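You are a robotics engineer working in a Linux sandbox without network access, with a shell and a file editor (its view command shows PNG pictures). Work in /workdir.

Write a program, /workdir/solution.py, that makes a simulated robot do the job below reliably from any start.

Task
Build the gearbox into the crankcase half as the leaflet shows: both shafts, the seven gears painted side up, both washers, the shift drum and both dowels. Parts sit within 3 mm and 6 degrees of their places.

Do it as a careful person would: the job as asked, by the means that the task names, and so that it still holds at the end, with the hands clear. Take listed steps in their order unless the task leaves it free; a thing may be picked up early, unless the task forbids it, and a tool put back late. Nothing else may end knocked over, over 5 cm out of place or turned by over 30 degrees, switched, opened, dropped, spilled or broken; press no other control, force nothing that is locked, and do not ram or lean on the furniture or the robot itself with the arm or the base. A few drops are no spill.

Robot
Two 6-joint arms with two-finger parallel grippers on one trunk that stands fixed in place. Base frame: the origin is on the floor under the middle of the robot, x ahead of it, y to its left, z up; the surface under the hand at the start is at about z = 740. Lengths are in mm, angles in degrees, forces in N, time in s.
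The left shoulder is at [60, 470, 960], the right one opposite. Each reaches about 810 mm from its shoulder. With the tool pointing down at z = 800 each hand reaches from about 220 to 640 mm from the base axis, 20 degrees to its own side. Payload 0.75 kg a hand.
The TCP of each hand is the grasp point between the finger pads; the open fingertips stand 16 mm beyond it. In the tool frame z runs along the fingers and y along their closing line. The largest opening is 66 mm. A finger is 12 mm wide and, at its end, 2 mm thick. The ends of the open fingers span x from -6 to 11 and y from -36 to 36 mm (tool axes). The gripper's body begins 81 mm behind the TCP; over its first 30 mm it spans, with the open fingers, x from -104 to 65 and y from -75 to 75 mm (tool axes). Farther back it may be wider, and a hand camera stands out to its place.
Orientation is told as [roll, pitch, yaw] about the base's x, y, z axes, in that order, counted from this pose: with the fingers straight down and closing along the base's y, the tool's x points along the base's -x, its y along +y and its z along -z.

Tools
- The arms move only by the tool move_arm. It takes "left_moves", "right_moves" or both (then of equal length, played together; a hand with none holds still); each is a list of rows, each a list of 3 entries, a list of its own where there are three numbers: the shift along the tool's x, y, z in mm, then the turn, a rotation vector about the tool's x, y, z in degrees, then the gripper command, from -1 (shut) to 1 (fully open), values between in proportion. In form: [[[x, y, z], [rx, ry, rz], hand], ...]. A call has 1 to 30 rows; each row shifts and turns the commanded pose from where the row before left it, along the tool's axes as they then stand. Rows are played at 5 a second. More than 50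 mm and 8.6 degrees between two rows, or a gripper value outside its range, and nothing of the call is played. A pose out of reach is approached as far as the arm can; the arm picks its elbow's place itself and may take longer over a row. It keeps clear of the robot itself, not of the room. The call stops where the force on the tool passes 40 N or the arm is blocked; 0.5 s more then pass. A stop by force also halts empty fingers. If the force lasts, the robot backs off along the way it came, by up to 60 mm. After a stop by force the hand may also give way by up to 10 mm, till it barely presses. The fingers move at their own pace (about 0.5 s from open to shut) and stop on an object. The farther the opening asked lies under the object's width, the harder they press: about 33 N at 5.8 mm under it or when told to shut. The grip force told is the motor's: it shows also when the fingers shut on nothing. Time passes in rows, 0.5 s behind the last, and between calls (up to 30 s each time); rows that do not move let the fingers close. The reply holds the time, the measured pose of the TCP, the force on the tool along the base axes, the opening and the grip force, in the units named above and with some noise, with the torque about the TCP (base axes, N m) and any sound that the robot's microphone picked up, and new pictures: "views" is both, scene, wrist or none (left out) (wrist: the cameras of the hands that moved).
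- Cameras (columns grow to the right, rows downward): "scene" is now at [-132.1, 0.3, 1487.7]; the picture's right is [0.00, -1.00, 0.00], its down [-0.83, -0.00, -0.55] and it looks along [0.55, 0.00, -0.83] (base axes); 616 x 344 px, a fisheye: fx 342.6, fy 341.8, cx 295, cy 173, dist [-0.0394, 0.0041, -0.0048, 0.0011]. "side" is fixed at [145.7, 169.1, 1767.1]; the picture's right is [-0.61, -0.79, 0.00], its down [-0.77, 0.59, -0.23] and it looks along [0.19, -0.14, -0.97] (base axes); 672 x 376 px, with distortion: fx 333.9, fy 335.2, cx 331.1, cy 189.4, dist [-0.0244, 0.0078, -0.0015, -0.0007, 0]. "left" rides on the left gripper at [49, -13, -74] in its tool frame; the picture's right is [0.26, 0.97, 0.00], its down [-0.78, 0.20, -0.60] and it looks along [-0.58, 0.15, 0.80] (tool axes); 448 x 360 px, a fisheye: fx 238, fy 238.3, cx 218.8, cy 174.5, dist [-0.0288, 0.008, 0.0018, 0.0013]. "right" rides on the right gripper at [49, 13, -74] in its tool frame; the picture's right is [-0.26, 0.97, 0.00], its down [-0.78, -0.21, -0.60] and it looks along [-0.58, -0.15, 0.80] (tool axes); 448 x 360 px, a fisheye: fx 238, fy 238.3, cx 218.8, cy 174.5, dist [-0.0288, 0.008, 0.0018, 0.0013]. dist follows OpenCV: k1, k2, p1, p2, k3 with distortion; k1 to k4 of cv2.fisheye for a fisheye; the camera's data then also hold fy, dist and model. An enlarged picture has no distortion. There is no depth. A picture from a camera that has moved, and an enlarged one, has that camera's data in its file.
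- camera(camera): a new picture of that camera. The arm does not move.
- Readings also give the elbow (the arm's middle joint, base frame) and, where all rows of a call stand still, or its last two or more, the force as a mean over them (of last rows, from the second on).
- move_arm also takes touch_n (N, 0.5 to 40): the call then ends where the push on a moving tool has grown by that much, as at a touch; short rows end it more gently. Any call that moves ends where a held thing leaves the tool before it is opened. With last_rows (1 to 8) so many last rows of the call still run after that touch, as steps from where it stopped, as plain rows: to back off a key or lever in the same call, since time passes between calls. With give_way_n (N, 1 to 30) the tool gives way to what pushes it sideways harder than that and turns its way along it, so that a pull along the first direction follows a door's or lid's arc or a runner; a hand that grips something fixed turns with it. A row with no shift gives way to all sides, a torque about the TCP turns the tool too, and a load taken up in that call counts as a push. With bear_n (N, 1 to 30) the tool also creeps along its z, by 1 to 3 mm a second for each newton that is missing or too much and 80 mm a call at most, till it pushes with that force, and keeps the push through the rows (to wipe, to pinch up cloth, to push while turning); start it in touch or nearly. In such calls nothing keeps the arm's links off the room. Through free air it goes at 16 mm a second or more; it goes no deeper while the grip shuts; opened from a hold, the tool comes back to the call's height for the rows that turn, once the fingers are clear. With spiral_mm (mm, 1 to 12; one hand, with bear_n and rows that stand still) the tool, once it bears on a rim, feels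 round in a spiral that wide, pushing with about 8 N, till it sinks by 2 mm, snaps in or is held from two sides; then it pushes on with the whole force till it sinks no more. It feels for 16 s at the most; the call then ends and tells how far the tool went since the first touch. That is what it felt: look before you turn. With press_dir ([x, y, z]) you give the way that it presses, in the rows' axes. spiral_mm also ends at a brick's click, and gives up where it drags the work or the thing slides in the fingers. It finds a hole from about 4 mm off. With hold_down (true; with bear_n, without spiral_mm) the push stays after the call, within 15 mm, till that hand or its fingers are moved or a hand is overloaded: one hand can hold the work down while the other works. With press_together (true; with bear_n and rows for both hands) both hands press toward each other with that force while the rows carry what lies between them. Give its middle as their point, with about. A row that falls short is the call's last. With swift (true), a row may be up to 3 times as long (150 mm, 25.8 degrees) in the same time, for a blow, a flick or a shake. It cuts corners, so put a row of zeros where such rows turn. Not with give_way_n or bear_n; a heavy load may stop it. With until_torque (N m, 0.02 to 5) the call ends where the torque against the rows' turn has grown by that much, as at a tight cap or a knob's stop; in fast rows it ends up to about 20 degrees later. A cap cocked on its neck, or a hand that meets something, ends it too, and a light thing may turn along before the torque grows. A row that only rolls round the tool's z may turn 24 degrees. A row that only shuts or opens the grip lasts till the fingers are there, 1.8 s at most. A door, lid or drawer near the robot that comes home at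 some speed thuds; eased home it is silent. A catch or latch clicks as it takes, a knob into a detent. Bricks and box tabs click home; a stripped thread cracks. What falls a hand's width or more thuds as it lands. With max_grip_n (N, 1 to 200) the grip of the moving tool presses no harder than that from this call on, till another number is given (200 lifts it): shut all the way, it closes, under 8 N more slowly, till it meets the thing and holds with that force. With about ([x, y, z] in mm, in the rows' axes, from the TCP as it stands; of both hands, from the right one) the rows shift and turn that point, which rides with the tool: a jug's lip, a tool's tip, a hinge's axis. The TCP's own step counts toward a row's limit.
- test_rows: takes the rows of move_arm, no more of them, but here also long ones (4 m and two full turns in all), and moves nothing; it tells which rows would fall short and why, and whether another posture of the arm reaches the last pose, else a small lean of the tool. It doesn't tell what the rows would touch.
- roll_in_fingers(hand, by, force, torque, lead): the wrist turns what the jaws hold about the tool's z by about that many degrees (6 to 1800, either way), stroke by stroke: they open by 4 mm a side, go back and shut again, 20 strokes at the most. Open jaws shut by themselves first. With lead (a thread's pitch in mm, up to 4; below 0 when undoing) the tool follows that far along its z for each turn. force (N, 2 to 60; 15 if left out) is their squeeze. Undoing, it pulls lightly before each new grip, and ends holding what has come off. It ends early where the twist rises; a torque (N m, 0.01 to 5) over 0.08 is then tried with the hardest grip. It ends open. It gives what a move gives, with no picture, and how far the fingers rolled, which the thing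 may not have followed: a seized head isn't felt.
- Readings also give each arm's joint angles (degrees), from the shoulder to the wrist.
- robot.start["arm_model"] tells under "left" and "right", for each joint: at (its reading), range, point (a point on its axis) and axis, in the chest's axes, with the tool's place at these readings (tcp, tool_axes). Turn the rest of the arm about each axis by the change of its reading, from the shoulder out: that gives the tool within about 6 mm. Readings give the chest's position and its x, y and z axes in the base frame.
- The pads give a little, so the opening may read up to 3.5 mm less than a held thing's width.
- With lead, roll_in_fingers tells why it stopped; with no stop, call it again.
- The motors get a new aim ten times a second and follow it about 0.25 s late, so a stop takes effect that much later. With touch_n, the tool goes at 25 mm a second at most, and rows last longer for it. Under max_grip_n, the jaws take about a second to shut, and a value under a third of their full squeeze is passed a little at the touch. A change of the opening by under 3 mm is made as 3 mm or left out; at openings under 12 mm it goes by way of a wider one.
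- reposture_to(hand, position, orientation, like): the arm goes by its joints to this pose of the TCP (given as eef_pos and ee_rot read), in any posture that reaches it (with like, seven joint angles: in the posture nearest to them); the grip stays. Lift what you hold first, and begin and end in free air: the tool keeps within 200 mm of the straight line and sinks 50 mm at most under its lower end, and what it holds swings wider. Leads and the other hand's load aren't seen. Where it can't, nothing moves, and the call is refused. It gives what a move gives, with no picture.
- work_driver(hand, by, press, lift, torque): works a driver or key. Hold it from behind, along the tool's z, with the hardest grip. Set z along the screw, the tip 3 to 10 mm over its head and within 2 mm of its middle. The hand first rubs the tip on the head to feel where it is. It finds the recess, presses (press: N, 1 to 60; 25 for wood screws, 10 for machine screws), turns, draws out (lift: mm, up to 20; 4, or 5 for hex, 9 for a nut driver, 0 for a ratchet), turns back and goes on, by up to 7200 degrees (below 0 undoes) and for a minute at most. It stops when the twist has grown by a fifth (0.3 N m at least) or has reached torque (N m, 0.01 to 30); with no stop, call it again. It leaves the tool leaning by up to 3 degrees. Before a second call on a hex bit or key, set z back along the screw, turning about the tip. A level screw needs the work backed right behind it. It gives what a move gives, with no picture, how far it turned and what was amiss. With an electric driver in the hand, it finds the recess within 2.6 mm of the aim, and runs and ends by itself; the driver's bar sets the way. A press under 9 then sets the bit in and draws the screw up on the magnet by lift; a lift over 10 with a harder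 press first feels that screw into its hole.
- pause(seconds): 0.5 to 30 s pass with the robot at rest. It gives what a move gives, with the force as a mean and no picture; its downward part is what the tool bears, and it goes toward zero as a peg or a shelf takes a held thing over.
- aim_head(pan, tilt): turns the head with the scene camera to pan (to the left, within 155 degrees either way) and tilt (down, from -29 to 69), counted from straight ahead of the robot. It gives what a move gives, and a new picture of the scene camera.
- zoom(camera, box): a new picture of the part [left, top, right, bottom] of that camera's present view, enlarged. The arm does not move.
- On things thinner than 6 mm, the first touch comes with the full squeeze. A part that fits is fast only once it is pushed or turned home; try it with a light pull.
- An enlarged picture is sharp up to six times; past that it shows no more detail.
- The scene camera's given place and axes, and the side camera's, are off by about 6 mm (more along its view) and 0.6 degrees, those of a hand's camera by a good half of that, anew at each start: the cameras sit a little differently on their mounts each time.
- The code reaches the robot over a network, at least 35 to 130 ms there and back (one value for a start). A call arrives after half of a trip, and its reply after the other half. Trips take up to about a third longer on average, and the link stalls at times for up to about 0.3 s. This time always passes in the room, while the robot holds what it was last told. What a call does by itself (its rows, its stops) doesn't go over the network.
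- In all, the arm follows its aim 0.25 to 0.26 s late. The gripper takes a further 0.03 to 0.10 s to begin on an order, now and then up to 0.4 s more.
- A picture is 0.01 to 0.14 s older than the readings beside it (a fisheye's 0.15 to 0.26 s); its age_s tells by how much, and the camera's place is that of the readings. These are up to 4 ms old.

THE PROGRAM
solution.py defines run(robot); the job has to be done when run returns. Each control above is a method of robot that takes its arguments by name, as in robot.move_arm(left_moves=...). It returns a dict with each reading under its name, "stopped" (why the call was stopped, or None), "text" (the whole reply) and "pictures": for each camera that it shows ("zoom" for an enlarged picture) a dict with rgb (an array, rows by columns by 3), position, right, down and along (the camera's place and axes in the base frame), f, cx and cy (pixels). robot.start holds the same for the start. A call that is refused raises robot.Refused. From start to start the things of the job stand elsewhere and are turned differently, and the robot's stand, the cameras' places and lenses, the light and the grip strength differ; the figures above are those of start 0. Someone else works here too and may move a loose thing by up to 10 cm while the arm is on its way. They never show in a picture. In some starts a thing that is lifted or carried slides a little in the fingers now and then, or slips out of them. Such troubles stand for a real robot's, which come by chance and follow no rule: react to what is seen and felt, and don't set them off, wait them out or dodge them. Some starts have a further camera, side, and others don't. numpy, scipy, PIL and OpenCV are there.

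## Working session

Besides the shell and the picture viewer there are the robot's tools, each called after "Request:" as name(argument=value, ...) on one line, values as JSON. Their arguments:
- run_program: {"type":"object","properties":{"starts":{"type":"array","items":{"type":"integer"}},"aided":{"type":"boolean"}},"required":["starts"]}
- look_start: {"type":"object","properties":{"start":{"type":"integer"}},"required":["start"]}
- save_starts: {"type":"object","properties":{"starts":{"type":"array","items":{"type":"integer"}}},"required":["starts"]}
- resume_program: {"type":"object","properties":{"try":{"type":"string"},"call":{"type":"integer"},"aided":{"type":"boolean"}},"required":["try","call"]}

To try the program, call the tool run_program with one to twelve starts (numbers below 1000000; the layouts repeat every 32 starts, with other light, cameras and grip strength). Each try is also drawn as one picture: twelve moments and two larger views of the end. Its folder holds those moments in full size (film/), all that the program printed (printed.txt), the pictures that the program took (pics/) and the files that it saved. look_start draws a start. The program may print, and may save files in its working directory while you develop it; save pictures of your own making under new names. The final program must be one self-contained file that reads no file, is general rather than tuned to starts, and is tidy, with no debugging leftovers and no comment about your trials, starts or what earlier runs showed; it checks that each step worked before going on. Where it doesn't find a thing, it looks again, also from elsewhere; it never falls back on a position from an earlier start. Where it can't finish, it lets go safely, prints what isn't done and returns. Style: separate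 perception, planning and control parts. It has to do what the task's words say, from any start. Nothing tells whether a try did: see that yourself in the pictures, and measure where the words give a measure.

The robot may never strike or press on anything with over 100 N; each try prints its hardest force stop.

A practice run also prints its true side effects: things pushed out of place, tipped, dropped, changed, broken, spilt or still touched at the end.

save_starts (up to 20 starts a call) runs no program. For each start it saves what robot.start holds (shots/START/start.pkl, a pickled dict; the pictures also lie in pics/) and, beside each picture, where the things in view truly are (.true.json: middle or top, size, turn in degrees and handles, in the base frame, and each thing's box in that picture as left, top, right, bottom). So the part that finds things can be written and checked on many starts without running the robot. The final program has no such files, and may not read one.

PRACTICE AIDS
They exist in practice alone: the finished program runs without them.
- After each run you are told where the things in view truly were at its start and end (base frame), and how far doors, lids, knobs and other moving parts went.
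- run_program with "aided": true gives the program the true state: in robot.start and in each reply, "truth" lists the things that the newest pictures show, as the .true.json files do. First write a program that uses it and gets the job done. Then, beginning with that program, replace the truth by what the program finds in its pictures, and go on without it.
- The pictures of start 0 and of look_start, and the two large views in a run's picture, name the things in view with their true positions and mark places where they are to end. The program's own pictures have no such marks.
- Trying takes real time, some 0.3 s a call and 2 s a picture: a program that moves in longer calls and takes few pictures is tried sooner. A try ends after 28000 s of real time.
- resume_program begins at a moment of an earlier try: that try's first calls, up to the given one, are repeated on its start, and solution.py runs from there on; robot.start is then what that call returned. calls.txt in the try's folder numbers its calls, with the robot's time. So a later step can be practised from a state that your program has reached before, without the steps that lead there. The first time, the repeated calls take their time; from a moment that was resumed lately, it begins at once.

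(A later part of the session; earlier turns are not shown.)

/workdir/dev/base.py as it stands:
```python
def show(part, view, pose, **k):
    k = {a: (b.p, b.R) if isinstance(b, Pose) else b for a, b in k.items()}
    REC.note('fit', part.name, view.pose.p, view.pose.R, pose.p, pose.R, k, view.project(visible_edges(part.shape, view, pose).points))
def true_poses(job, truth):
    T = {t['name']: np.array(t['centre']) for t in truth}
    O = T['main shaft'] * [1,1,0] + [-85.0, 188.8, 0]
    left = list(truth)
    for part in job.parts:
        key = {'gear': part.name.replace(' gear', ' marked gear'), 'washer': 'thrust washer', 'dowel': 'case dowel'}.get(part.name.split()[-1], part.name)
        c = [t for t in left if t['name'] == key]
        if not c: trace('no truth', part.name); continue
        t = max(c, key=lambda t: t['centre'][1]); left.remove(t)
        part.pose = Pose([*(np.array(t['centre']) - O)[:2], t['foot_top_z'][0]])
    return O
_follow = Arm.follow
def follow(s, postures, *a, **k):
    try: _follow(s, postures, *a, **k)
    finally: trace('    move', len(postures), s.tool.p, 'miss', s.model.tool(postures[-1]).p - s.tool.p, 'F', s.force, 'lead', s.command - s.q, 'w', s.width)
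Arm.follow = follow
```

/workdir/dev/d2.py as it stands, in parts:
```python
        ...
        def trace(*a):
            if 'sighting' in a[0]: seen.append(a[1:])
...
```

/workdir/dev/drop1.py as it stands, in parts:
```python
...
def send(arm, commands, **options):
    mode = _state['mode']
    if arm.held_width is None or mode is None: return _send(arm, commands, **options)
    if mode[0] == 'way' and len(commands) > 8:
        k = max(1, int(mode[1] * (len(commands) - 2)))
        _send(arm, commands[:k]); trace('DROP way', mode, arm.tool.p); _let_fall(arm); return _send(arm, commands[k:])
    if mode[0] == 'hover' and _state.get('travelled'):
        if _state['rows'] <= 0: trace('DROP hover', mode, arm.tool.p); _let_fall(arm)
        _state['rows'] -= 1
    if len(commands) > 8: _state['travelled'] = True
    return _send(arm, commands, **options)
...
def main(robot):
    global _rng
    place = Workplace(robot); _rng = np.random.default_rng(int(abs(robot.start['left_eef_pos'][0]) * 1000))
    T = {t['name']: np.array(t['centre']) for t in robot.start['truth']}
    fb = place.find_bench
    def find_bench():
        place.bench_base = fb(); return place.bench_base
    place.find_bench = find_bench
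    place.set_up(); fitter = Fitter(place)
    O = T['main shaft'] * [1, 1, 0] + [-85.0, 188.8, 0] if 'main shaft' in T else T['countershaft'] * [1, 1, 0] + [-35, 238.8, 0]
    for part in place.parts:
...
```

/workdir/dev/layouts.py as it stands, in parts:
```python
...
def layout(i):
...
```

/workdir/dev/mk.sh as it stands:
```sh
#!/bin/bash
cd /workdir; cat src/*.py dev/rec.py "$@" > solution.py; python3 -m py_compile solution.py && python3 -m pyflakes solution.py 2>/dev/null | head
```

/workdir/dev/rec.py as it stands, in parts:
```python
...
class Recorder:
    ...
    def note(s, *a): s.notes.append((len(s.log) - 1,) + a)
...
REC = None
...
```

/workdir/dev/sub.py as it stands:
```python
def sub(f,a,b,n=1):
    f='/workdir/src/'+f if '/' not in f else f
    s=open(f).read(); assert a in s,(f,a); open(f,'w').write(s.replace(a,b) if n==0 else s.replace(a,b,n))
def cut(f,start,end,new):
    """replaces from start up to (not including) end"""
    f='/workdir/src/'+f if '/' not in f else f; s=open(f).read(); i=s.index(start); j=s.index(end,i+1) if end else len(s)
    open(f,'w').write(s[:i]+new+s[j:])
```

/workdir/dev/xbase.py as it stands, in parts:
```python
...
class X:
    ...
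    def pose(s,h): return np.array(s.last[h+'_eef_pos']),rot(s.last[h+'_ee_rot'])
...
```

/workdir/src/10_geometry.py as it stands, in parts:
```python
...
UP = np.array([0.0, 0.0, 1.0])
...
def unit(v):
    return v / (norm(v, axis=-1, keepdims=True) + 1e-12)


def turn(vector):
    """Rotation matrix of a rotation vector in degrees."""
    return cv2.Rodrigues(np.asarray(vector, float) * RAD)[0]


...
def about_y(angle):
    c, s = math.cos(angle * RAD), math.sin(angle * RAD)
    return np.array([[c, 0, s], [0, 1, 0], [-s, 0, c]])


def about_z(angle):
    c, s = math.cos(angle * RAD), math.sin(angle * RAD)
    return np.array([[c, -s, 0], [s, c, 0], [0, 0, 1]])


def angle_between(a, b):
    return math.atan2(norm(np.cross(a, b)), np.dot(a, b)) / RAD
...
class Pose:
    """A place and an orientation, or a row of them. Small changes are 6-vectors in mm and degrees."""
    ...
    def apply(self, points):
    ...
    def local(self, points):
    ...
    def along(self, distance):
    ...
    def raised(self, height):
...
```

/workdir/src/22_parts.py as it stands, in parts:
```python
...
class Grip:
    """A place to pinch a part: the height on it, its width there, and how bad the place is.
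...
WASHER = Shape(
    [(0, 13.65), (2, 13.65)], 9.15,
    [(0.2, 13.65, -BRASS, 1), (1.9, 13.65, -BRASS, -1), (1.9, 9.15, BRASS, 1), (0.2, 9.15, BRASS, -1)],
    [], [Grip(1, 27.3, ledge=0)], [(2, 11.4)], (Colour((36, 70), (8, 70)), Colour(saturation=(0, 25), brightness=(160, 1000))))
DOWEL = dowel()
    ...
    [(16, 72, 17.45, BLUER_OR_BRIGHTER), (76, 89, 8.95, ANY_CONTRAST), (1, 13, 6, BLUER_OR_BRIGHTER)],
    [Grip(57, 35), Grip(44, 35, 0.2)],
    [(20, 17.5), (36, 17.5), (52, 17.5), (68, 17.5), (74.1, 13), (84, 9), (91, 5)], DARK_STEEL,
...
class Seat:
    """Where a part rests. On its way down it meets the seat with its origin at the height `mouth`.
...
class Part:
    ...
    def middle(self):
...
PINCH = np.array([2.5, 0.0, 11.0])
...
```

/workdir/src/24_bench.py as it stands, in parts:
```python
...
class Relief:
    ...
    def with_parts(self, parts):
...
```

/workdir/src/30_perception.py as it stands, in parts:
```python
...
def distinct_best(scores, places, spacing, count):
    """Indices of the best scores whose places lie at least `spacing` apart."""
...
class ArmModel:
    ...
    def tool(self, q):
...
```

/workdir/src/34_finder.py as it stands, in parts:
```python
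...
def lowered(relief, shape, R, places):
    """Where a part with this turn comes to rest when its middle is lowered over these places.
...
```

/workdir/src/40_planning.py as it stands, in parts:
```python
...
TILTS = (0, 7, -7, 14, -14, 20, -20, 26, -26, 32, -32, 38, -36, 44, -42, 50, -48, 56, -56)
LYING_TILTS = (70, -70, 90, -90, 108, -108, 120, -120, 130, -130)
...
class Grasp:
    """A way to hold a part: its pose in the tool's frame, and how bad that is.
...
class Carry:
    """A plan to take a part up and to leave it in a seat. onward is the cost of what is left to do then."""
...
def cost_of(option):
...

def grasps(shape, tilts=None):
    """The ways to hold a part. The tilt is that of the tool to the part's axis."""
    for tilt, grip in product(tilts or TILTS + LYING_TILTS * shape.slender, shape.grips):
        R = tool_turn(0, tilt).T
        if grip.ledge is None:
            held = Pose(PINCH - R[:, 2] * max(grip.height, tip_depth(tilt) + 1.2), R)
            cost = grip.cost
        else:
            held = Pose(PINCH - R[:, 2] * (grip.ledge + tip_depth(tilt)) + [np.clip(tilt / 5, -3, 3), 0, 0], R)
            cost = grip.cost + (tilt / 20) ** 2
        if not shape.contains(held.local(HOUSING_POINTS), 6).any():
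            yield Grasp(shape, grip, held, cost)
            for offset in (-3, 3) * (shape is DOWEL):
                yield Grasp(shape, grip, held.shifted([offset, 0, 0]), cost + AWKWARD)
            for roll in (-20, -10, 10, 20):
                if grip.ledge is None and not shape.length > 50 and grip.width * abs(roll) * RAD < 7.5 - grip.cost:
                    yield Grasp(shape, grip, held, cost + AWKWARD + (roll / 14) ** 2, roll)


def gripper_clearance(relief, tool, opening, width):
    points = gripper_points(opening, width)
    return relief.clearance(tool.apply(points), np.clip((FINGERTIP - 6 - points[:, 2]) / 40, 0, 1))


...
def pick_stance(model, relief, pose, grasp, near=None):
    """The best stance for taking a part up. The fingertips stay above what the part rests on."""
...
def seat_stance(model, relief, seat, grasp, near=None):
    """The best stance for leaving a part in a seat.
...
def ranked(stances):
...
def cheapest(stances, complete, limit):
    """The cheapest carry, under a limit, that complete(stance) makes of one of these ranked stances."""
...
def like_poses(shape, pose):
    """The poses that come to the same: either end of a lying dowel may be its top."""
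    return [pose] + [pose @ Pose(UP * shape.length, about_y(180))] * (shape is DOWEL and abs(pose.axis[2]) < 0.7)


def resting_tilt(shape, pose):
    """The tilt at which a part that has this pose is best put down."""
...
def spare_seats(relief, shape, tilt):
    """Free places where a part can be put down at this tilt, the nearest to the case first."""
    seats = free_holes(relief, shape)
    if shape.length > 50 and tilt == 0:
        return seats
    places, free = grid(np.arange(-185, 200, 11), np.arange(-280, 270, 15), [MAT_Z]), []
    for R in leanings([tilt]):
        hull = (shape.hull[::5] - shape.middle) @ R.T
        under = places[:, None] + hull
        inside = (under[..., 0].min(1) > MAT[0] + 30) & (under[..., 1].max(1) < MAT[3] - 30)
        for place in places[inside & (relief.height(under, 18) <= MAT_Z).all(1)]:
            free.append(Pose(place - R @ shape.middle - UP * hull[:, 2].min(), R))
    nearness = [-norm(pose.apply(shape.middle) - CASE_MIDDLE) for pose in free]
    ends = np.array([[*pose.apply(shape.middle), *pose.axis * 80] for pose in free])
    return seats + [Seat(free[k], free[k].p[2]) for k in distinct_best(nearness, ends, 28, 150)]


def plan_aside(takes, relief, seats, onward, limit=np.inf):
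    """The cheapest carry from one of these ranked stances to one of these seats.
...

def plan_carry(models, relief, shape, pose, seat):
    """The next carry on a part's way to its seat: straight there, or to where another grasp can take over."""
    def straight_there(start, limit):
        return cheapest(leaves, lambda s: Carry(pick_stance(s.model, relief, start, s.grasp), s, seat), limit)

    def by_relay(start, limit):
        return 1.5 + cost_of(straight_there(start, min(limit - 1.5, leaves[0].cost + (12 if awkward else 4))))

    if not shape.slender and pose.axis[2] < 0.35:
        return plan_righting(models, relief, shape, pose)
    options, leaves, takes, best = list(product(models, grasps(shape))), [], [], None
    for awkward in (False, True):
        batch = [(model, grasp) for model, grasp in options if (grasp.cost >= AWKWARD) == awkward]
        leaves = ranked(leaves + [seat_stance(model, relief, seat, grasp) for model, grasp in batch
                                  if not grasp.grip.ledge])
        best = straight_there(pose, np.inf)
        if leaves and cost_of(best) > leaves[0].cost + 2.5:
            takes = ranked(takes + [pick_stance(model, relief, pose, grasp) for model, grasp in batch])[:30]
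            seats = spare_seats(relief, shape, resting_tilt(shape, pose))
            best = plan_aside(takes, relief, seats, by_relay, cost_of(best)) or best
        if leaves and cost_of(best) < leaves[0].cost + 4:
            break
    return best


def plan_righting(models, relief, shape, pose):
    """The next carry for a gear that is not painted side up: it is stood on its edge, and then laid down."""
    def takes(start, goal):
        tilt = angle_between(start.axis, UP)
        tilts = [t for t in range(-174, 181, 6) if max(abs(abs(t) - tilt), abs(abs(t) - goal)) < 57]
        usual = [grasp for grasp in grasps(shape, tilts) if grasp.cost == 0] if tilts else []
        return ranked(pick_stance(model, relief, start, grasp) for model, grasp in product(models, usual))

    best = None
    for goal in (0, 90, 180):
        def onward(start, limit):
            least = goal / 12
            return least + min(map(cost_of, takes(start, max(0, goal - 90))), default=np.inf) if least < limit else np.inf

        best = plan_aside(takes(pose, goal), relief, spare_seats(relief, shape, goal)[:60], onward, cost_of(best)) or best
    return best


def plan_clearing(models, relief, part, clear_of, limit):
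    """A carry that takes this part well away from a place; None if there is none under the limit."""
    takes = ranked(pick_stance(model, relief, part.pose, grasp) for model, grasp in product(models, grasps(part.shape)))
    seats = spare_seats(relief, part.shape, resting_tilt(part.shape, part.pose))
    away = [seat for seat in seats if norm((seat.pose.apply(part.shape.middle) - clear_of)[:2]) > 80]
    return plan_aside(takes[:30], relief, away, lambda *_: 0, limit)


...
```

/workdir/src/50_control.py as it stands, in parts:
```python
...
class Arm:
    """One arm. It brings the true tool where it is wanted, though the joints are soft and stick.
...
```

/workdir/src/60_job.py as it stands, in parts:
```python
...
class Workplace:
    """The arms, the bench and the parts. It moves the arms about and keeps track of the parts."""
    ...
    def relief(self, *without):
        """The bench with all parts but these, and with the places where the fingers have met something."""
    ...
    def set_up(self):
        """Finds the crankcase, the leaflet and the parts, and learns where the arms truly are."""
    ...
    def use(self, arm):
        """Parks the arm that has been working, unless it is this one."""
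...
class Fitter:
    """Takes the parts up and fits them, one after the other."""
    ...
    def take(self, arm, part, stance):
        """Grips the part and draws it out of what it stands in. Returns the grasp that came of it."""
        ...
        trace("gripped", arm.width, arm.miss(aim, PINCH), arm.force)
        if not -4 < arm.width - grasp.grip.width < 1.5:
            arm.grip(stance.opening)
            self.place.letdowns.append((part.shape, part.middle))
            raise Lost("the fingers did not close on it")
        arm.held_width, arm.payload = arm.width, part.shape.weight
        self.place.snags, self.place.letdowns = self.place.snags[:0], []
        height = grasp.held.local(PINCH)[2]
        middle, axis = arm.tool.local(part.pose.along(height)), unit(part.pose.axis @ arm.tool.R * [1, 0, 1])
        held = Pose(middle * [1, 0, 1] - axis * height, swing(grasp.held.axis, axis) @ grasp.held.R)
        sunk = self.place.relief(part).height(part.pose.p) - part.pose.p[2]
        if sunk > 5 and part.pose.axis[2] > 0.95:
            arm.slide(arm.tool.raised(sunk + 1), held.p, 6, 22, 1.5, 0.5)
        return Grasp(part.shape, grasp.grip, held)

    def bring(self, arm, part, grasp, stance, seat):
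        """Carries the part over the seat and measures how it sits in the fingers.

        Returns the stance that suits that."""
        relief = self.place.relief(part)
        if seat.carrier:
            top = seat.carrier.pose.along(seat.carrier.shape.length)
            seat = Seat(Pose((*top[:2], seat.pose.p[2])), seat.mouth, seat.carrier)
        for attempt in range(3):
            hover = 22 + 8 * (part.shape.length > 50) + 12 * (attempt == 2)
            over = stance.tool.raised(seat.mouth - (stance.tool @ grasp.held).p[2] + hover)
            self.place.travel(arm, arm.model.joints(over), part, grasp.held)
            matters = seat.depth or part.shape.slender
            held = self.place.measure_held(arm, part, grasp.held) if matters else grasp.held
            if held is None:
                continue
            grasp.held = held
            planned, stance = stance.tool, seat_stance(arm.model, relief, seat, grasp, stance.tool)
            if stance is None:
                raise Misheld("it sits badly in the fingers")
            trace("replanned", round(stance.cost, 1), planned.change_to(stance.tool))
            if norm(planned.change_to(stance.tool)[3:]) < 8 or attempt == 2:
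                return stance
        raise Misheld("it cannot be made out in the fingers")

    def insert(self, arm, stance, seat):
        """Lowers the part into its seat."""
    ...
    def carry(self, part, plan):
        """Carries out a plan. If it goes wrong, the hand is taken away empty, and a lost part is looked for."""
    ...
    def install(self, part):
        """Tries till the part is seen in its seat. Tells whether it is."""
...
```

```bash
cd /workdir; cat dev/layouts.py | head -40; cat > dev/p10.py <<'EOF'
exec(open('/workdir/dev/layouts.py').read())
from multiprocessing import Pool
CASES=[(0,2,None,180),(1,6,None,180),(3,5,(-46,-19),180),(8,7,(-36,-1),180),(8,8,(34,43),162),(13,5,(-51,31),130),(5,3,None,180),(7,12,None,90),(7,12,(-24,111),90),(9,13,(-50,-201),90),(9,0,(-120,100),90),(2,11,(52,-44),90)]
def one(a):
    i,k,place,tilt=a
    O,bench,parts,models=layout(i); t0=time.time()
    for p in parts[:k]: p.pose=p.seat.pose; p.fitted=True
    part=parts[k]; relief=bench.with_parts([p for p in parts if p is not part]); R=about_z(80)@about_y(tilt)
    m=np.array([*(place or part.middle[:2]),0.]); part.pose=Pose(lowered(relief,part.shape,R,m[None])[0][0],R); txt=f'{i} {part.name} {part.middle.round()} t{tilt}:'
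    for leg in range(6):
        t1=time.time(); cs=[(plan_carry(models,relief,part.shape,q,part.seat)) for q in like_poses(part.shape,part.pose)]; c=min(cs,key=cost_of)
        if c is None: txt+=' NONE'; break
        txt+=f"\n    {c.take.model.hand[0]} lean {angle_between(c.take.tool.axis,-UP):.0f}/{angle_between(c.leave.tool.axis,-UP):.0f} cost {c.take.cost:.1f}+{c.leave.cost:.1f}+{c.onward:.1f} open {c.take.opening:.0f} to {c.seat.pose.apply(part.shape.middle).round()} t{angle_between(c.seat.pose.axis,UP):.0f} ({time.time()-t1:.0f}s)"
        part.pose=c.seat.pose
        if c.seat is part.seat: break
    return txt
with Pool(2) as P:
    for l in P.imap(one,[CASES[int(a)] for a in sys.argv[1:]] or CASES): print(l,flush=True)
EOF
export OMP_NUM_THREADS=1; time python3 dev/p10.py
```

```text
exec(open('/workdir/dev/fd.py').read())
def layout(i):
    T={}
    for f in glob.glob(f'/workdir/shots/{i}/pics/*.true.json'):
        for t in json.load(open(f))['things']: T[(t['name'],tuple(t['centre']))]=t
    if os.path.isdir(f'/workdir/runs/015_start{i}'):
        T={(t['name'],tuple(t['centre'])):t for t in [n for n in load(f'/workdir/runs/015_start{i}')[1] if n[1]=='truth'][0][2]}
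    T=list(T.values()); N={t['name']:np.array(t['centre']) for t in T}
    O=N['main shaft']*[1,1,0]+[-85,188.8,0] if 'main shaft' in N else N['countershaft']*[1,1,0]+[-35,238.8,0]
    base=Pose(-O); bench=Relief.of_bench(base)
    bench.add_leaflet(Pose(*pickle.load(open('/workdir/dev/leaf.pkl','rb'))[i]))
    parts=gearbox(); left=list(T)
    for part in parts:
        key={'gear':part.name.replace(' gear',' marked gear'),'washer':'thrust washer','dowel':'case dowel'}.get(part.name.split()[-1],part.name)
        c=[t for t in left if t['name']==key]
        if not c: continue
        t=max(c,key=lambda t:t['centre'][1]); left.remove(t); m=np.array(t['centre'])-O
        if t['tilt']<3: part.pose=Pose([*m[:2],t['foot_top_z'][0]])
        else:
            opts=[R for R in leanings([t['tilt']],10) if lowered(bench,part.shape,R,m[None])[1][0]]
            R=min(opts,key=lambda R:abs(lowered(bench,part.shape,R,m[None])[0][0,2]+R[2]@part.shape.middle-m[2])) if opts else about_y(t['tilt'])
            if part.shape is DRUM: R={4:about_z(-90),12:about_z(-7),25:about_z(200),14:about_z(90)}[i]@about_y(t['tilt'])
            part.pose=Pose(m-R@part.shape.middle,R)
    models=[ArmModel(h,base,Pose([49,-13*SIDES[h],-74])) for h in SIDES]
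    return O,bench,parts,models
0 red gear [ 41. 240. 748.] t180:
    l lean 0/0 cost 0.0+0.0+16.2 open 66 to [ 24. 230. 748.] t180 (8s)
    l lean 0/0 cost 0.0+0.0+16.2 open 66 to [ 24. 230. 748.] t180 (8s)
    l lean 0/0 cost 0.0+0.0+16.2 open 66 to [ 24. 230. 748.] t180 (7s)
    l lean 0/0 cost 0.0+0.0+16.2 open 66 to [ 24. 230. 748.] t180 (5s)
    l lean 0/0 cost 0.0+0.0+16.2 open 66 to [ 24. 230. 748.] t180 (7s)
    l lean 0/0 cost 0.0+0.0+16.2 open 66 to [ 24. 230. 748.] t180 (7s)
1 white gear [-176.  -18.  748.] t180:
    r lean 0/0 cost 0.0+0.2+16.5 open 41 to [-119.   80.  748.] t180 (11s)
    l lean 0/0 cost 0.1+0.1+16.5 open 41 to [-119.   80.  748.] t180 (11s)
    l lean 0/0 cost 0.1+0.1+16.5 open 41 to [-119.   80.  748.] t180 (11s)
    l lean 0/0 cost 0.1+0.1+16.5 open 41 to [-119.   80.  748.] t180 (11s)
    l lean 0/0 cost 0.1+0.1+16.5 open 41 to [-119.   80.  748.] t180 (11s)
    l lean 0/0 cost 0.1+0.1+16.5 open 41 to [-119.   80.  748.] t180 (10s)
3 blue gear [-46. -19. 788.] t180:
    l lean 6/6 cost 1.0+0.1+16.3 open 50 to [  2. 185. 748.] t180 (7s)
    l lean 0/0 cost 0.0+0.0+16.3 open 50 to [  2. 185. 748.] t180 (12s)
    l lean 0/0 cost 0.0+0.0+16.3 open 50 to [  2. 185. 748.] t180 (13s)
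    l lean 0/0 cost 0.0+0.0+16.3 open 50 to [  2. 185. 748.] t180 (13s)
    l lean 0/0 cost 0.0+0.0+16.3 open 50 to [  2. 185. 748.] t180 (11s)
    l lean 0/0 cost 0.0+0.0+16.3 open 50 to [  2. 185. 748.] t180 (13s)
8 orange gear [-36.  -1. 788.] t180:
    r lean 12/12 cost 0.4+0.2+16.3 open 48 to [-130.   35.  748.] t180 (8s)
    r lean 0/0 cost 0.1+0.1+16.3 open 48 to [-130.   35.  748.] t180 (9s)
    r lean 0/0 cost 0.1+0.1+16.3 open 48 to [-130.   35.  748.] t180 (10s)
    r lean 0/0 cost 0.1+0.1+16.3 open 48 to [-130.   35.  748.] t180 (10s)
    r lean 0/0 cost 0.1+0.1+16.3 open 48 to [-130.   35.  748.] t180 (8s)
    r lean 0/0 cost 0.1+0.1+16.3 open 48 to [-130.   35.  748.] t180 (8s)
8 purple gear [ 34.  43. 792.] t162:
    l lean 43/37 cost 10.5+2.4+12.6 open 55 to [-130.   20.  760.] t90 (3s)
    r lean 13/12 cost 0.8+0.2+9.2 open 55 to [-119.    5.  760.] t90 (11s)
    r lean 42/48 cost 2.4+2.6+0.1 open 55 to [-130.   35.  748.] t0 (14s)
    r lean 7/7 cost 0.1+0.2+0.0 open 55 to [  0.   0. 837.] t0 (1s)
13 blue gear [-51.  31. 809.] t130:
    l lean 34/12 cost 1.7+1.3+9.0 open 50 to [-119.  -70.  758.] t90 (3s)
    l lean 48/42 cost 2.6+1.9+0.1 open 50 to [-130.  110.  748.] t0 (16s)
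    l lean 20/20 cost 0.6+0.7+0.0 open 50 to [  0. -39. 837.] t0 (1s)
5 yellow gear [-70. 212. 748.] t180:
    l lean 0/0 cost 0.0+0.0+16.4 open 63 to [-130.   35.  748.] t180 (6s)
    l lean 0/0 cost 0.0+0.0+16.4 open 63 to [-130.   35.  748.] t180 (8s)
    l lean 0/0 cost 0.0+0.0+16.4 open 63 to [-130.   35.  748.] t180 (8s)
    l lean 0/0 cost 0.0+0.0+16.4 open 63 to [-130.   35.  748.] t180 (8s)
    l lean 0/0 cost 0.0+0.0+16.4 open 63 to [-130.   35.  748.] t180 (9s)
    l lean 0/0 cost 0.0+0.0+16.4 open 63 to [-130.   35.  748.] t180 (9s)multiprocessing.pool.RemoteTraceback: 
"""
Traceback (most recent call last):
  File "/workdir/dev/p10.py", line 11, in one
    t1=time.time(); cs=[(plan_carry(models,relief,part.shape,q,part.seat)) for q in like_poses(part.shape,part.pose)]; c=min(cs,key=cost_of)
                                                                                    ~~~~~~~~~~^^^^^^^^^^^^^^^^^^^^^^
  File "<string>", line 1521, in like_poses
TypeError: can't multiply sequence by non-int of type 'numpy.bool'
"""

The above exception was the direct cause of the following exception:

Traceback (most recent call last):
  File "/workdir/dev/p10.py", line 18, in <module>
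    for l in P.imap(one,[CASES[int(a)] for a in sys.argv[1:]] or CASES): print(l,flush=True)
             ~~~~~~^^^^^^^^^^^^^^^^^^^^^^^^^^^^^^^^^^^^^^^^^^^^^^^^^^^^
TypeError: can't multiply sequence by non-int of type 'numpy.bool'

real	3m5.570s
user	5m30.568s
sys	0m0.534s
```

```bash
cd /workdir; sed -i 's/about_y(180))\] \* (shape is DOWEL and abs(pose.axis\[2\]) < 0.7)/about_y(180))] * bool(shape is DOWEL and abs(pose.axis[2]) < 0.7)/' src/40_planning.py; cat > /tmp/t1.py <<'EOF'
exec(open('/workdir/dev/layouts.py').read())
O,bench,parts,models=layout(5)
for p in parts[:3]: p.pose=p.seat.pose; p.fitted=True
part=parts[3]; relief=bench.with_parts([p for p in parts if p is not part]); R=about_y(180); shape=part.shape
pose=Pose(lowered(relief,shape,R,np.array([[-130,35,0.]]))[0][0],R)
tilts=[t for t in range(-174,181,6) if 124<abs(t)<147]
G=[g for g in grasps(shape,tilts) if g.cost==0]; print(tilts,len(G))
seats=spare_seats(relief,shape,90); print(len(seats))
for t,g in zip(tilts,G):
    for m in models:
        s=pick_stance(m,relief,pose,g); t0=time.time()
        L=[cost_of(seat_stance(m,relief,seat,g)) for seat in seats]
        print(t,m.hand,round(cost_of(s),1),g.held.p,np.sort(L)[:3],np.argsort(L)[:3],round(time.time()-t0,1))
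EOF
OMP_NUM_THREADS=1 python3 /tmp/t1.py
```

```text
[-144, -138, -132, -126, 126, 132, 138, 144] 8
150
-144 left 1.5 [-2.2   0.    4.53] [18.74 18.89 18.91] [124 116 137] 1.6
-144 right 1.5 [-2.2   0.    4.53] [22.63 28.57   inf] [55 24  2] 0.9
-138 left 2.0 [-2.85  0.    5.05] [2.41 2.53 2.57] [124 111 116] 1.3
-138 right 2.1 [-2.85  0.    5.05] [5.87 6.5  7.39] [55 23 24] 0.9
-132 left 2.7 [-3.45  0.    5.65] [1.74 1.8  1.81] [124 116  55] 1.4
-132 right 3.8 [-3.45  0.    5.65] [2.93 3.63 4.98] [105  55 143] 0.9
-126 left inf [-3.97  0.    6.3 ] [1.32 1.32 1.36] [124  55 116] 1.2
-126 right inf [-3.97  0.    6.3 ] [2.1  2.16 2.58] [105  55  24] 0.9
126 left inf [8.97 0.   6.3 ] [1.44 1.47 1.5 ] [110 127 116] 1.0
126 right inf [8.97 0.   6.3 ] [1.42 1.44 1.47] [31  3 10] 0.7
132 left inf [8.45 0.   5.65] [1.95 1.97 1.97] [124 116  55] 1.0
132 right inf [8.45 0.   5.65] [1.96 2.   2.03] [ 3 31  8] 0.8
138 left 2.0 [7.85 0.   5.05] [2.44 2.49 2.53] [124 116 137] 0.9
138 right 2.8 [7.85 0.   5.05] [2.63 2.73 2.73] [ 3 31  8] 0.8
144 left 1.4 [7.2  0.   4.53] [3.08 3.12 3.2 ] [116 137 124] 1.2
144 right 1.7 [7.2  0.   4.53] [4.22 4.23 4.38] [ 3 31  8] 1.0
```

```bash
cd /workdir; python3 - <<'EOF'
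import sys; sys.path.insert(0,'/workdir/dev')
from sub import *
sub('40_planning.py','least = goal / 12','least = goal / 8')
sub('40_planning.py','spare_seats(relief, shape, goal)[:60]','spare_seats(relief, shape, goal)')
EOF
export OMP_NUM_THREADS=1; time python3 dev/p10.py
```

```text
0 red gear [ 41. 240. 748.] t180:
    l lean 48/42 cost 2.4+2.2+13.3 open 66 to [-141.  125.  768.] t90 (9s)
    l lean 42/48 cost 2.8+2.7+0.2 open 66 to [134. 155. 748.] t0 (5s)
    l lean 20/20 cost 0.4+1.7+0.0 open 66 to [  0. -39. 792.] t0 (1s)
1 white gear [-176.  -18.  748.] t180:
    r lean 42/48 cost 2.1+3.9+13.0 open 41 to [-163.    5.  754.] t90 (10s)
    l lean 36/54 cost 2.2+3.3+0.0 open 34 to [-64. 185. 748.] t0 (17s)
    l lean 32/32 cost 1.2+2.0+0.0 open 41 to [  0.   0. 807.] t0 (1s)
3 blue gear [-46. -19. 788.] t180:
    l lean 6/6 cost 1.0+0.1+23.8 open 50 to [  2. 185. 748.] t180 (7s)
    l lean 0/0 cost 0.0+0.0+23.8 open 50 to [  2. 185. 748.] t180 (14s)
    l lean 0/0 cost 0.0+0.0+23.8 open 50 to [  2. 185. 748.] t180 (13s)
    l lean 0/0 cost 0.0+0.0+23.8 open 50 to [  2. 185. 748.] t180 (15s)
    l lean 0/0 cost 0.0+0.0+23.8 open 50 to [  2. 185. 748.] t180 (16s)
    l lean 0/0 cost 0.0+0.0+23.8 open 50 to [  2. 185. 748.] t180 (16s)
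8 orange gear [-36.  -1. 788.] t180:
    r lean 12/12 cost 0.4+0.2+23.8 open 48 to [-130.   35.  748.] t180 (8s)
    r lean 54/36 cost 3.4+2.3+13.2 open 48 to [-130.   50.  757.] t90 (6s)
    l lean 42/48 cost 2.6+2.7+0.1 open 48 to [-130.   35.  748.] t0 (13s)
    r lean 7/7 cost 0.1+0.4+0.0 open 48 to [  0.   0. 822.] t0 (1s)
8 purple gear [ 34.  43. 792.] t162:
    l lean 43/36 cost 10.5+2.5+14.5 open 55 to [-130.   50.  760.] t90 (5s)
    r lean 43/48 cost 3.9+2.6+0.1 open 48 to [-130.   35.  748.] t0 (9s)
    r lean 7/7 cost 0.1+0.2+0.0 open 55 to [  0.   0. 837.] t0 (1s)
13 blue gear [-51.  31. 809.] t130:
    l lean 34/6 cost 1.7+0.4+12.5 open 50 to [-130.   95.  758.] t90 (7s)
    l lean 48/42 cost 2.5+1.9+0.1 open 50 to [-130.  110.  748.] t0 (16s)
    l lean 20/20 cost 0.6+0.7+0.0 open 50 to [  0. -39. 837.] t0 (1s)
5 yellow gear [-70. 212. 748.] t180:
    l lean 42/48 cost 1.8+2.7+13.0 open 63 to [-119.  155.  764.] t90 (9s)
    l lean 48/42 cost 3.1+2.0+0.0 open 63 to [-130.   35.  748.] t0 (7s)
    r lean 14/14 cost 0.3+0.4+0.0 open 63 to [  0. -39. 807.] t0 (1s)
7 left dowel [-174.  -80.  745.] t90:
    l lean 34/56 cost 1.4+3.1+0.0 open 24 to [-61. 104. 804.] t0 (90s)
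7 left dowel [-24. 111. 785.] t90:
    l lean 25/0 cost 10.1+1.1+6.0 open 17 to [-119.   65.  745.] t90 (87s)
    l lean 42/48 cost 2.3+2.2+0.0 open 24 to [-61. 104. 804.] t0 (93s)
9 right dowel [ -50. -201.  745.] t90: NONE
9 main shaft [-120.  100.  752.] t90:
    l lean 40/50 cost 3.4+2.7+0.0 open 24 to [  0.   0. 825.] t0 (7s)
2 shift drum [ 52. -44. 798.] t90: NONE
real	4m53.647s
user	8m14.442s
sys	0m0.416s
```

```bash
cd /workdir; python3 - <<'EOF'
import sys; sys.path.insert(0,'/workdir/dev')
from sub import *
f='40_planning.py'
cut(f,'''    def takes(start, goal):''','''def plan_clearing''','''    def takes(start, goal, most_lean):
        tilt = angle_between(start.axis, UP)
        tilts = [t for t in range(-174, 181, 6) if max(abs(abs(t) - tilt), abs(abs(t) - goal)) < most_lean]
        usual = [grasp for grasp in grasps(shape, tilts) if grasp.cost == 0]
        return ranked(pick_stance(model, relief, start, grasp) for model, grasp in product(models, usual))

    def onward(start, limit):
        tilt = round(angle_between(start.axis, UP))
        return tilt / 8 + (tilt / 8 < limit and min(map(cost_of, takes(start, max(0, tilt - 90), 50)), default=np.inf))

    best = None
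    for goal in (0, 90, 180):
        best = plan_aside(takes(pose, goal, 57), relief, spare_seats(relief, shape, goal), onward, cost_of(best)) or best
    return best


''')
sub(f,'''def grasps(shape, tilts=None):
    """The ways to hold a part. The tilt is that of the tool to the part's axis."""
    for tilt, grip in product(tilts or TILTS + LYING_TILTS * shape.slender, shape.grips):
''','''def grasps(shape, tilts):
    """The ways to hold a part with the tool at one of these tilts to its axis."""
    for tilt, grip in product(tilts, shape.grips):
''')
sub(f,'''def gripper_clearance(''','''def usual_grasps(shape, pose):
    """The ways to hold a part that has this pose. A dowel that lies in a tight place can be taken by its ends."""
    lying = resting_tilt(shape, pose) == 90
    by_ends = [Grasp(shape, Grip(10, 20), Pose(PINCH + [0, 10, rise], turn([90, 0, 0])), 3 + rise) for rise in (1, 3)]
    return [*grasps(shape, TILTS + LYING_TILTS * lying), *by_ends * (lying and shape is DOWEL)]


def gripper_clearance(''')
sub(f,'list(product(models, grasps(shape)))','list(product(models, usual_grasps(shape, pose)))')
sub(f,'''    takes = ranked(pick_stance(model, relief, part.pose, grasp) for model, grasp in product(models, grasps(part.shape)))
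''','''    options = product(models, usual_grasps(part.shape, part.pose))
    takes = ranked(pick_stance(model, relief, part.pose, grasp) for model, grasp in options)
''')
sub('22_parts.py','[Grip(57, 35), Grip(44, 35, 0.2)],','[Grip(57, 35), Grip(44, 35, 0.2), Grip(82, 18, 4.0)],')
f='60_job.py'
sub(f,'''        middle, axis = arm.tool.local(part.pose.along(height)), unit(part.pose.axis @ arm.tool.R * [1, 0, 1])
''','''        free = [0, 1, 0] if abs(grasp.held.axis[1]) > 0.5 else [1, 0, 1]
        middle, axis = arm.tool.local(part.pose.along(height)), unit(part.pose.axis @ arm.tool.R * free)
''')
sub(f,'matters = seat.depth or part.shape.slender','matters = seat.depth or (part.shape.slender and seat.pose.axis[2] > 0.5)')
EOF
cat > dev/drop2.py <<'EOF'
# practice only: lays parts down or lets them fall, and leaves the rest to the program
_rng = None
_state = dict(mode=None, rows=None, dropped=False)
_send = Arm.send
def _let_fall(arm):
    w = arm.held_width; arm.opening = w + 4.5
    _send_raw(arm, [arm.command] * 3); arm.opening = 0; _state['dropped'] = True; _state['mode'] = None
    arm.held_width = w; _send(arm, [arm.command] * 4)
def _send_raw(arm, commands):
    w, arm.held_width = arm.held_width, None
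    try: _send(arm, commands)
    finally: arm.held_width = w
def send(arm, commands, **options):
    mode = _state['mode']
    if arm.held_width is None or mode is None: return _send(arm, commands, **options)
    if mode[0] == 'way' and len(commands) > 8:
        k = max(1, int(mode[1] * (len(commands) - 2)))
        _send(arm, commands[:k]); trace('DROP way', mode, arm.tool.p); _let_fall(arm); return _send(arm, commands[k:])
    if mode[0] == 'hover' and _state.get('travelled'):
        if _state['rows'] <= 0: trace('DROP hover', mode, arm.tool.p); _let_fall(arm)
        _state['rows'] -= 1
    if len(commands) > 8: _state['travelled'] = True
    return _send(arm, commands, **options)
Arm.send = send
def _key(part): return {'gear': part.name.replace(' gear', ' marked gear'), 'washer': 'thrust washer', 'dowel': 'case dowel'}.get(part.name.split()[-1], part.name)
_O = None
def tell(part, tag):
    trace(tag, part.name, [((np.array(t['centre']) - _O).round(1).tolist(), t['tilt']) for t in REC.truth if t['name'] == _key(part)])
_inspect = Workplace.inspect
def inspect(place, part, pose):
    _inspect(place, part, pose); tell(part, '  TRUE')
    REC.note('itruth', part.name, [t for t in REC.truth if t['name'] == _key(part)], _O, [(p.name, p.pose.p, p.pose.R, p.fitted) for p in place.parts if p.pose is not None and p is not part], pose.p, pose.R)
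Workplace.inspect = inspect
_measure = Workplace.measure
def measure(place, arm, part):
    r = _measure(place, arm, part); tell(part, '  TRUE'); return r
Workplace.measure = measure
def tumble(fitter, part, tilt):
    place = fitter.place; relief = place.relief(part); now = angle_between(part.pose.axis, UP)
    tilts = [t for t in range(-174, 181, 6) if max(abs(abs(t) - now), abs(abs(t) - tilt)) < 57]
    takes = ranked(pick_stance(m, relief, part.pose, g) for m, g in product(fitter.models, grasps(part.shape, tilts)) if g.cost < 1)
    seats = spare_seats(relief, part.shape, tilt); seats = [s for s in seats if not s.depth]; seats = [seats[k] for k in _rng.permutation(len(seats))[:40]]
    plan = plan_aside(takes, relief, seats, lambda *_: 0)
    trace('TUMBLE', part.name, tilt, plan and (round(plan.cost, 1), plan.seat.pose.apply(part.shape.middle)))
    if plan: fitter.carry(part, plan)
def main(robot):
    global _rng, _O
    place = Workplace(robot); _rng = np.random.default_rng(int(abs(robot.start['left_eef_pos'][0]) * 1000))
    T = {t['name']: np.array(t['centre']) for t in robot.start['truth']}
    _O = T['main shaft'] * [1, 1, 0] + [-85.0, 188.8, 0] if 'main shaft' in T else T['countershaft'] * [1, 1, 0] + [-35, 238.8, 0]
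    place.set_up(); fitter = Fitter(place)
    for part in place.parts:
        what = choose(part, _rng)
        if part.fitted or part.pose is None: what = None
        if what == 'tumble':
            try:
                for tilt in (90,) if part.shape.slender else (90, 180): tumble(fitter, part, tilt)
                part.last_seen, part.pose = part.middle, None
            except Trouble as trouble: trace('TROUBLE tumbling', trouble)
        elif what:
            _state.update(dropped=False, travelled=False, rows=int(_rng.integers(0, 3)), mode=what)
        done = fitter.install(part); _state['mode'] = None
        trace('RESULT', part.name, what, done); print(part.name, what, done); tell(part, '  END')
        if not done:
            if part.pose is None: part.last_seen = None
            if part.shape.length > 100: break
            part.fitted = True
            for later in place.parts[place.parts.index(part) + 1:]:
                if part.seat.carrier and later.seat.carrier is part.seat.carrier:
                    later.seat = Seat(later.seat.pose.raised(-15.25), later.seat.mouth, later.seat.carrier)
    place.use(None)
EOF
cat > dev/ch1.py <<'EOF'
def choose(part, rng):
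    u = rng.random()
    if part.shape is WASHER: return ('hover',) if u < 0.5 else None
    if part.shape.slender: return 'tumble' if u < 0.6 else None
    return 'tumble' if u < 0.3 or 'white' in part.name else ('hover',) if u < 0.45 else ('way', rng.uniform(0.6, 1)) if u < 0.7 else None
EOF
export OMP_NUM_THREADS=1; time python3 dev/p10.py 2 9 8 11; dev/mk.sh dev/base.py dev/drop2.py dev/ch1.py
```

```text
3 blue gear [-46. -19. 788.] t180:
    l lean 6/6 cost 1.0+0.1+24.4 open 50 to [  2. 185. 748.] t180 (4s)
    l lean 0/0 cost 0.0+0.0+24.4 open 50 to [  2. 185. 748.] t180 (8s)
    l lean 0/0 cost 0.0+0.0+24.4 open 50 to [  2. 185. 748.] t180 (9s)
    l lean 0/0 cost 0.0+0.0+24.4 open 50 to [  2. 185. 748.] t180 (10s)
    l lean 0/0 cost 0.0+0.0+24.4 open 50 to [  2. 185. 748.] t180 (9s)
    l lean 0/0 cost 0.0+0.0+24.4 open 50 to [  2. 185. 748.] t180 (9s)
9 right dowel [ -50. -201.  745.] t90: NONE
7 left dowel [-24. 111. 785.] t90:
    l lean 25/0 cost 10.1+1.1+6.0 open 17 to [-119.   65.  745.] t90 (68s)
    l lean 42/48 cost 2.3+2.2+0.0 open 24 to [-61. 104. 804.] t0 (104s)
2 shift drum [ 52. -44. 798.] t90: NONE
real	3m1.024s
user	3m48.525s
sys	0m0.185s
```

```bash
cd /workdir; cat > /tmp/t1.py <<'EOF'
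exec(open('/workdir/dev/layouts.py').read())
O,bench,parts,models=layout(3)
for p in parts[:5]: p.pose=p.seat.pose; p.fitted=True
part=parts[5]; relief=bench.with_parts([p for p in parts if p is not part]); R=about_y(180); shape=part.shape
print([(p.name,p.middle.round()) for p in parts[5:] if p.pose is not None])
pose=Pose(lowered(relief,shape,R,np.array([[2,185,0.]]))[0][0],R)
tilts=[t for t in range(-174,181,6) if 124<abs(t)<147]
G=[g for g in grasps(shape,tilts) if g.cost==0]; print(tilts,len(G))
seats=spare_seats(relief,shape,90); print(len(seats))
for t,g in zip(tilts,G):
    for m in models:
        s=pick_stance(m,relief,pose,g); t0=time.time()
        L=[cost_of(seat_stance(m,relief,seat,g)) for seat in seats]
        print(t,m.hand,round(cost_of(s),1),g.held.p,np.sort(L)[:3],np.argsort(L)[:3],round(time.time()-t0,1))
EOF
OMP_NUM_THREADS=1 python3 /tmp/t1.py
```

```text
[('blue gear', array([-37., 218., 748.])), ('white gear', array([-121., -119.,  748.])), ('orange gear', array([-192.,  169.,  748.])), ('purple gear', array([-157.,  107.,  748.])), ("countershaft's washer", array([-130., -187.,  748.])), ("main shaft's washer", array([-182., -233.,  741.])), ('shift drum', array([-163.,  -21.,  786.])), ('left dowel', array([120.,  31., 750.])), ('right dowel', array([-194., -154.,  750.]))]
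[-144, -138, -132, -126, 126, 132, 138, 144] 8
150
-144 left 1.4 [-2.2   0.    4.53] [inf inf inf] [0 1 2] 2.2
-144 right inf [-2.2   0.    4.53] [inf inf inf] [0 1 2] 0.6
-138 left 1.9 [-2.85  0.    5.05] [3.47 3.51 3.56] [141 130 139] 2.1
-138 right inf [-2.85  0.    5.05] [5.92 9.29 9.69] [83 82 28] 0.8
-132 left 2.4 [-3.45  0.    5.65] [1.93 1.97 2.02] [141 130 139] 2.3
-132 right inf [-3.45  0.    5.65] [4.06 4.11 7.84] [82 83 28] 0.7
-126 left 3.2 [-3.97  0.    6.3 ] [1.4  1.45 1.49] [ 82 141 130] 2.0
-126 right inf [-3.97  0.    6.3 ] [2.49 3.29 5.93] [82 83  3] 0.6
126 left inf [8.97 0.   6.3 ] [1.55 1.55 1.56] [ 82 144 141] 1.6
126 right inf [8.97 0.   6.3 ] [1.89 3.14 4.94] [82 83 62] 0.6
132 left inf [8.45 0.   5.65] [2.07 2.13 2.19] [141 130  82] 1.5
132 right inf [8.45 0.   5.65] [3.88 4.08 6.27] [82 83 10] 0.4
138 left 1.9 [7.85 0.   5.05] [2.64 2.7  2.76] [141 130 139] 1.7
138 right inf [7.85 0.   5.05] [5.01 6.15 8.65] [83 82  3] 0.6
144 left 1.3 [7.2  0.   4.53] [3.34 3.39 3.46] [141 130 139] 1.6
144 right inf [7.2  0.   4.53] [5.95 6.83 8.13] [83  3 28] 0.6
```

```bash
cd /workdir; python3 - <<'EOF'
import sys; sys.path.insert(0,'/workdir/dev')
from sub import *
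f='40_planning.py'
sub(f,'distinct_best(nearness, ends, 28, 150)','distinct_best(nearness, ends, 28, 600 if tilt == 90 else 150)')
cut(f,'''    best = None
    for seat in seats if takes else []:''','''def plan_carry''','''    best, patience = None, 80
    for seat in seats if takes else []:
        limit, least = min(limit, cost_of(best) - 0.5), takes[0].cost + takes[0].grasp.cost
        rest = onward(seat.pose, limit - least)
        if least + rest < limit:
            best = cheapest(takes, lambda s: Carry(s, seat_stance(s.model, relief, seat, s.grasp), seat, rest),
                            limit) or best
        patience -= best is not None
        if patience == 0:
            break
    return best


''')
EOF
export OMP_NUM_THREADS=1; time python3 dev/p10.py 2 7 8; dev/mk.sh dev/base.py dev/drop2.py dev/ch1.py
```

```text
3 blue gear [-46. -19. 788.] t180:
    l lean 6/6 cost 1.0+0.1+24.4 open 50 to [  2. 185. 748.] t180 (4s)
    l lean 0/0 cost 0.0+0.0+24.4 open 50 to [  2. 185. 748.] t180 (10s)
    l lean 0/0 cost 0.0+0.0+24.4 open 50 to [  2. 185. 748.] t180 (10s)
    l lean 0/0 cost 0.0+0.0+24.4 open 50 to [  2. 185. 748.] t180 (8s)
    l lean 0/0 cost 0.0+0.0+24.4 open 50 to [  2. 185. 748.] t180 (9s)
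    l lean 0/0 cost 0.0+0.0+24.4 open 50 to [  2. 185. 748.] t180 (10s)
7 left dowel [-174.  -80.  745.] t90:
    l lean 34/56 cost 1.4+3.1+0.0 open 24 to [-61. 104. 804.] t0 (321s)
7 left dowel [-24. 111. 785.] t90:
    l lean 25/0 cost 10.1+1.1+6.0 open 17 to [-119.   65.  745.] t90 (52s)
    l lean 42/48 cost 2.3+2.2+0.0 open 24 to [-61. 104. 804.] t0 (176s)
real	5m22.114s
user	9m53.696s
sys	0m0.299s
```

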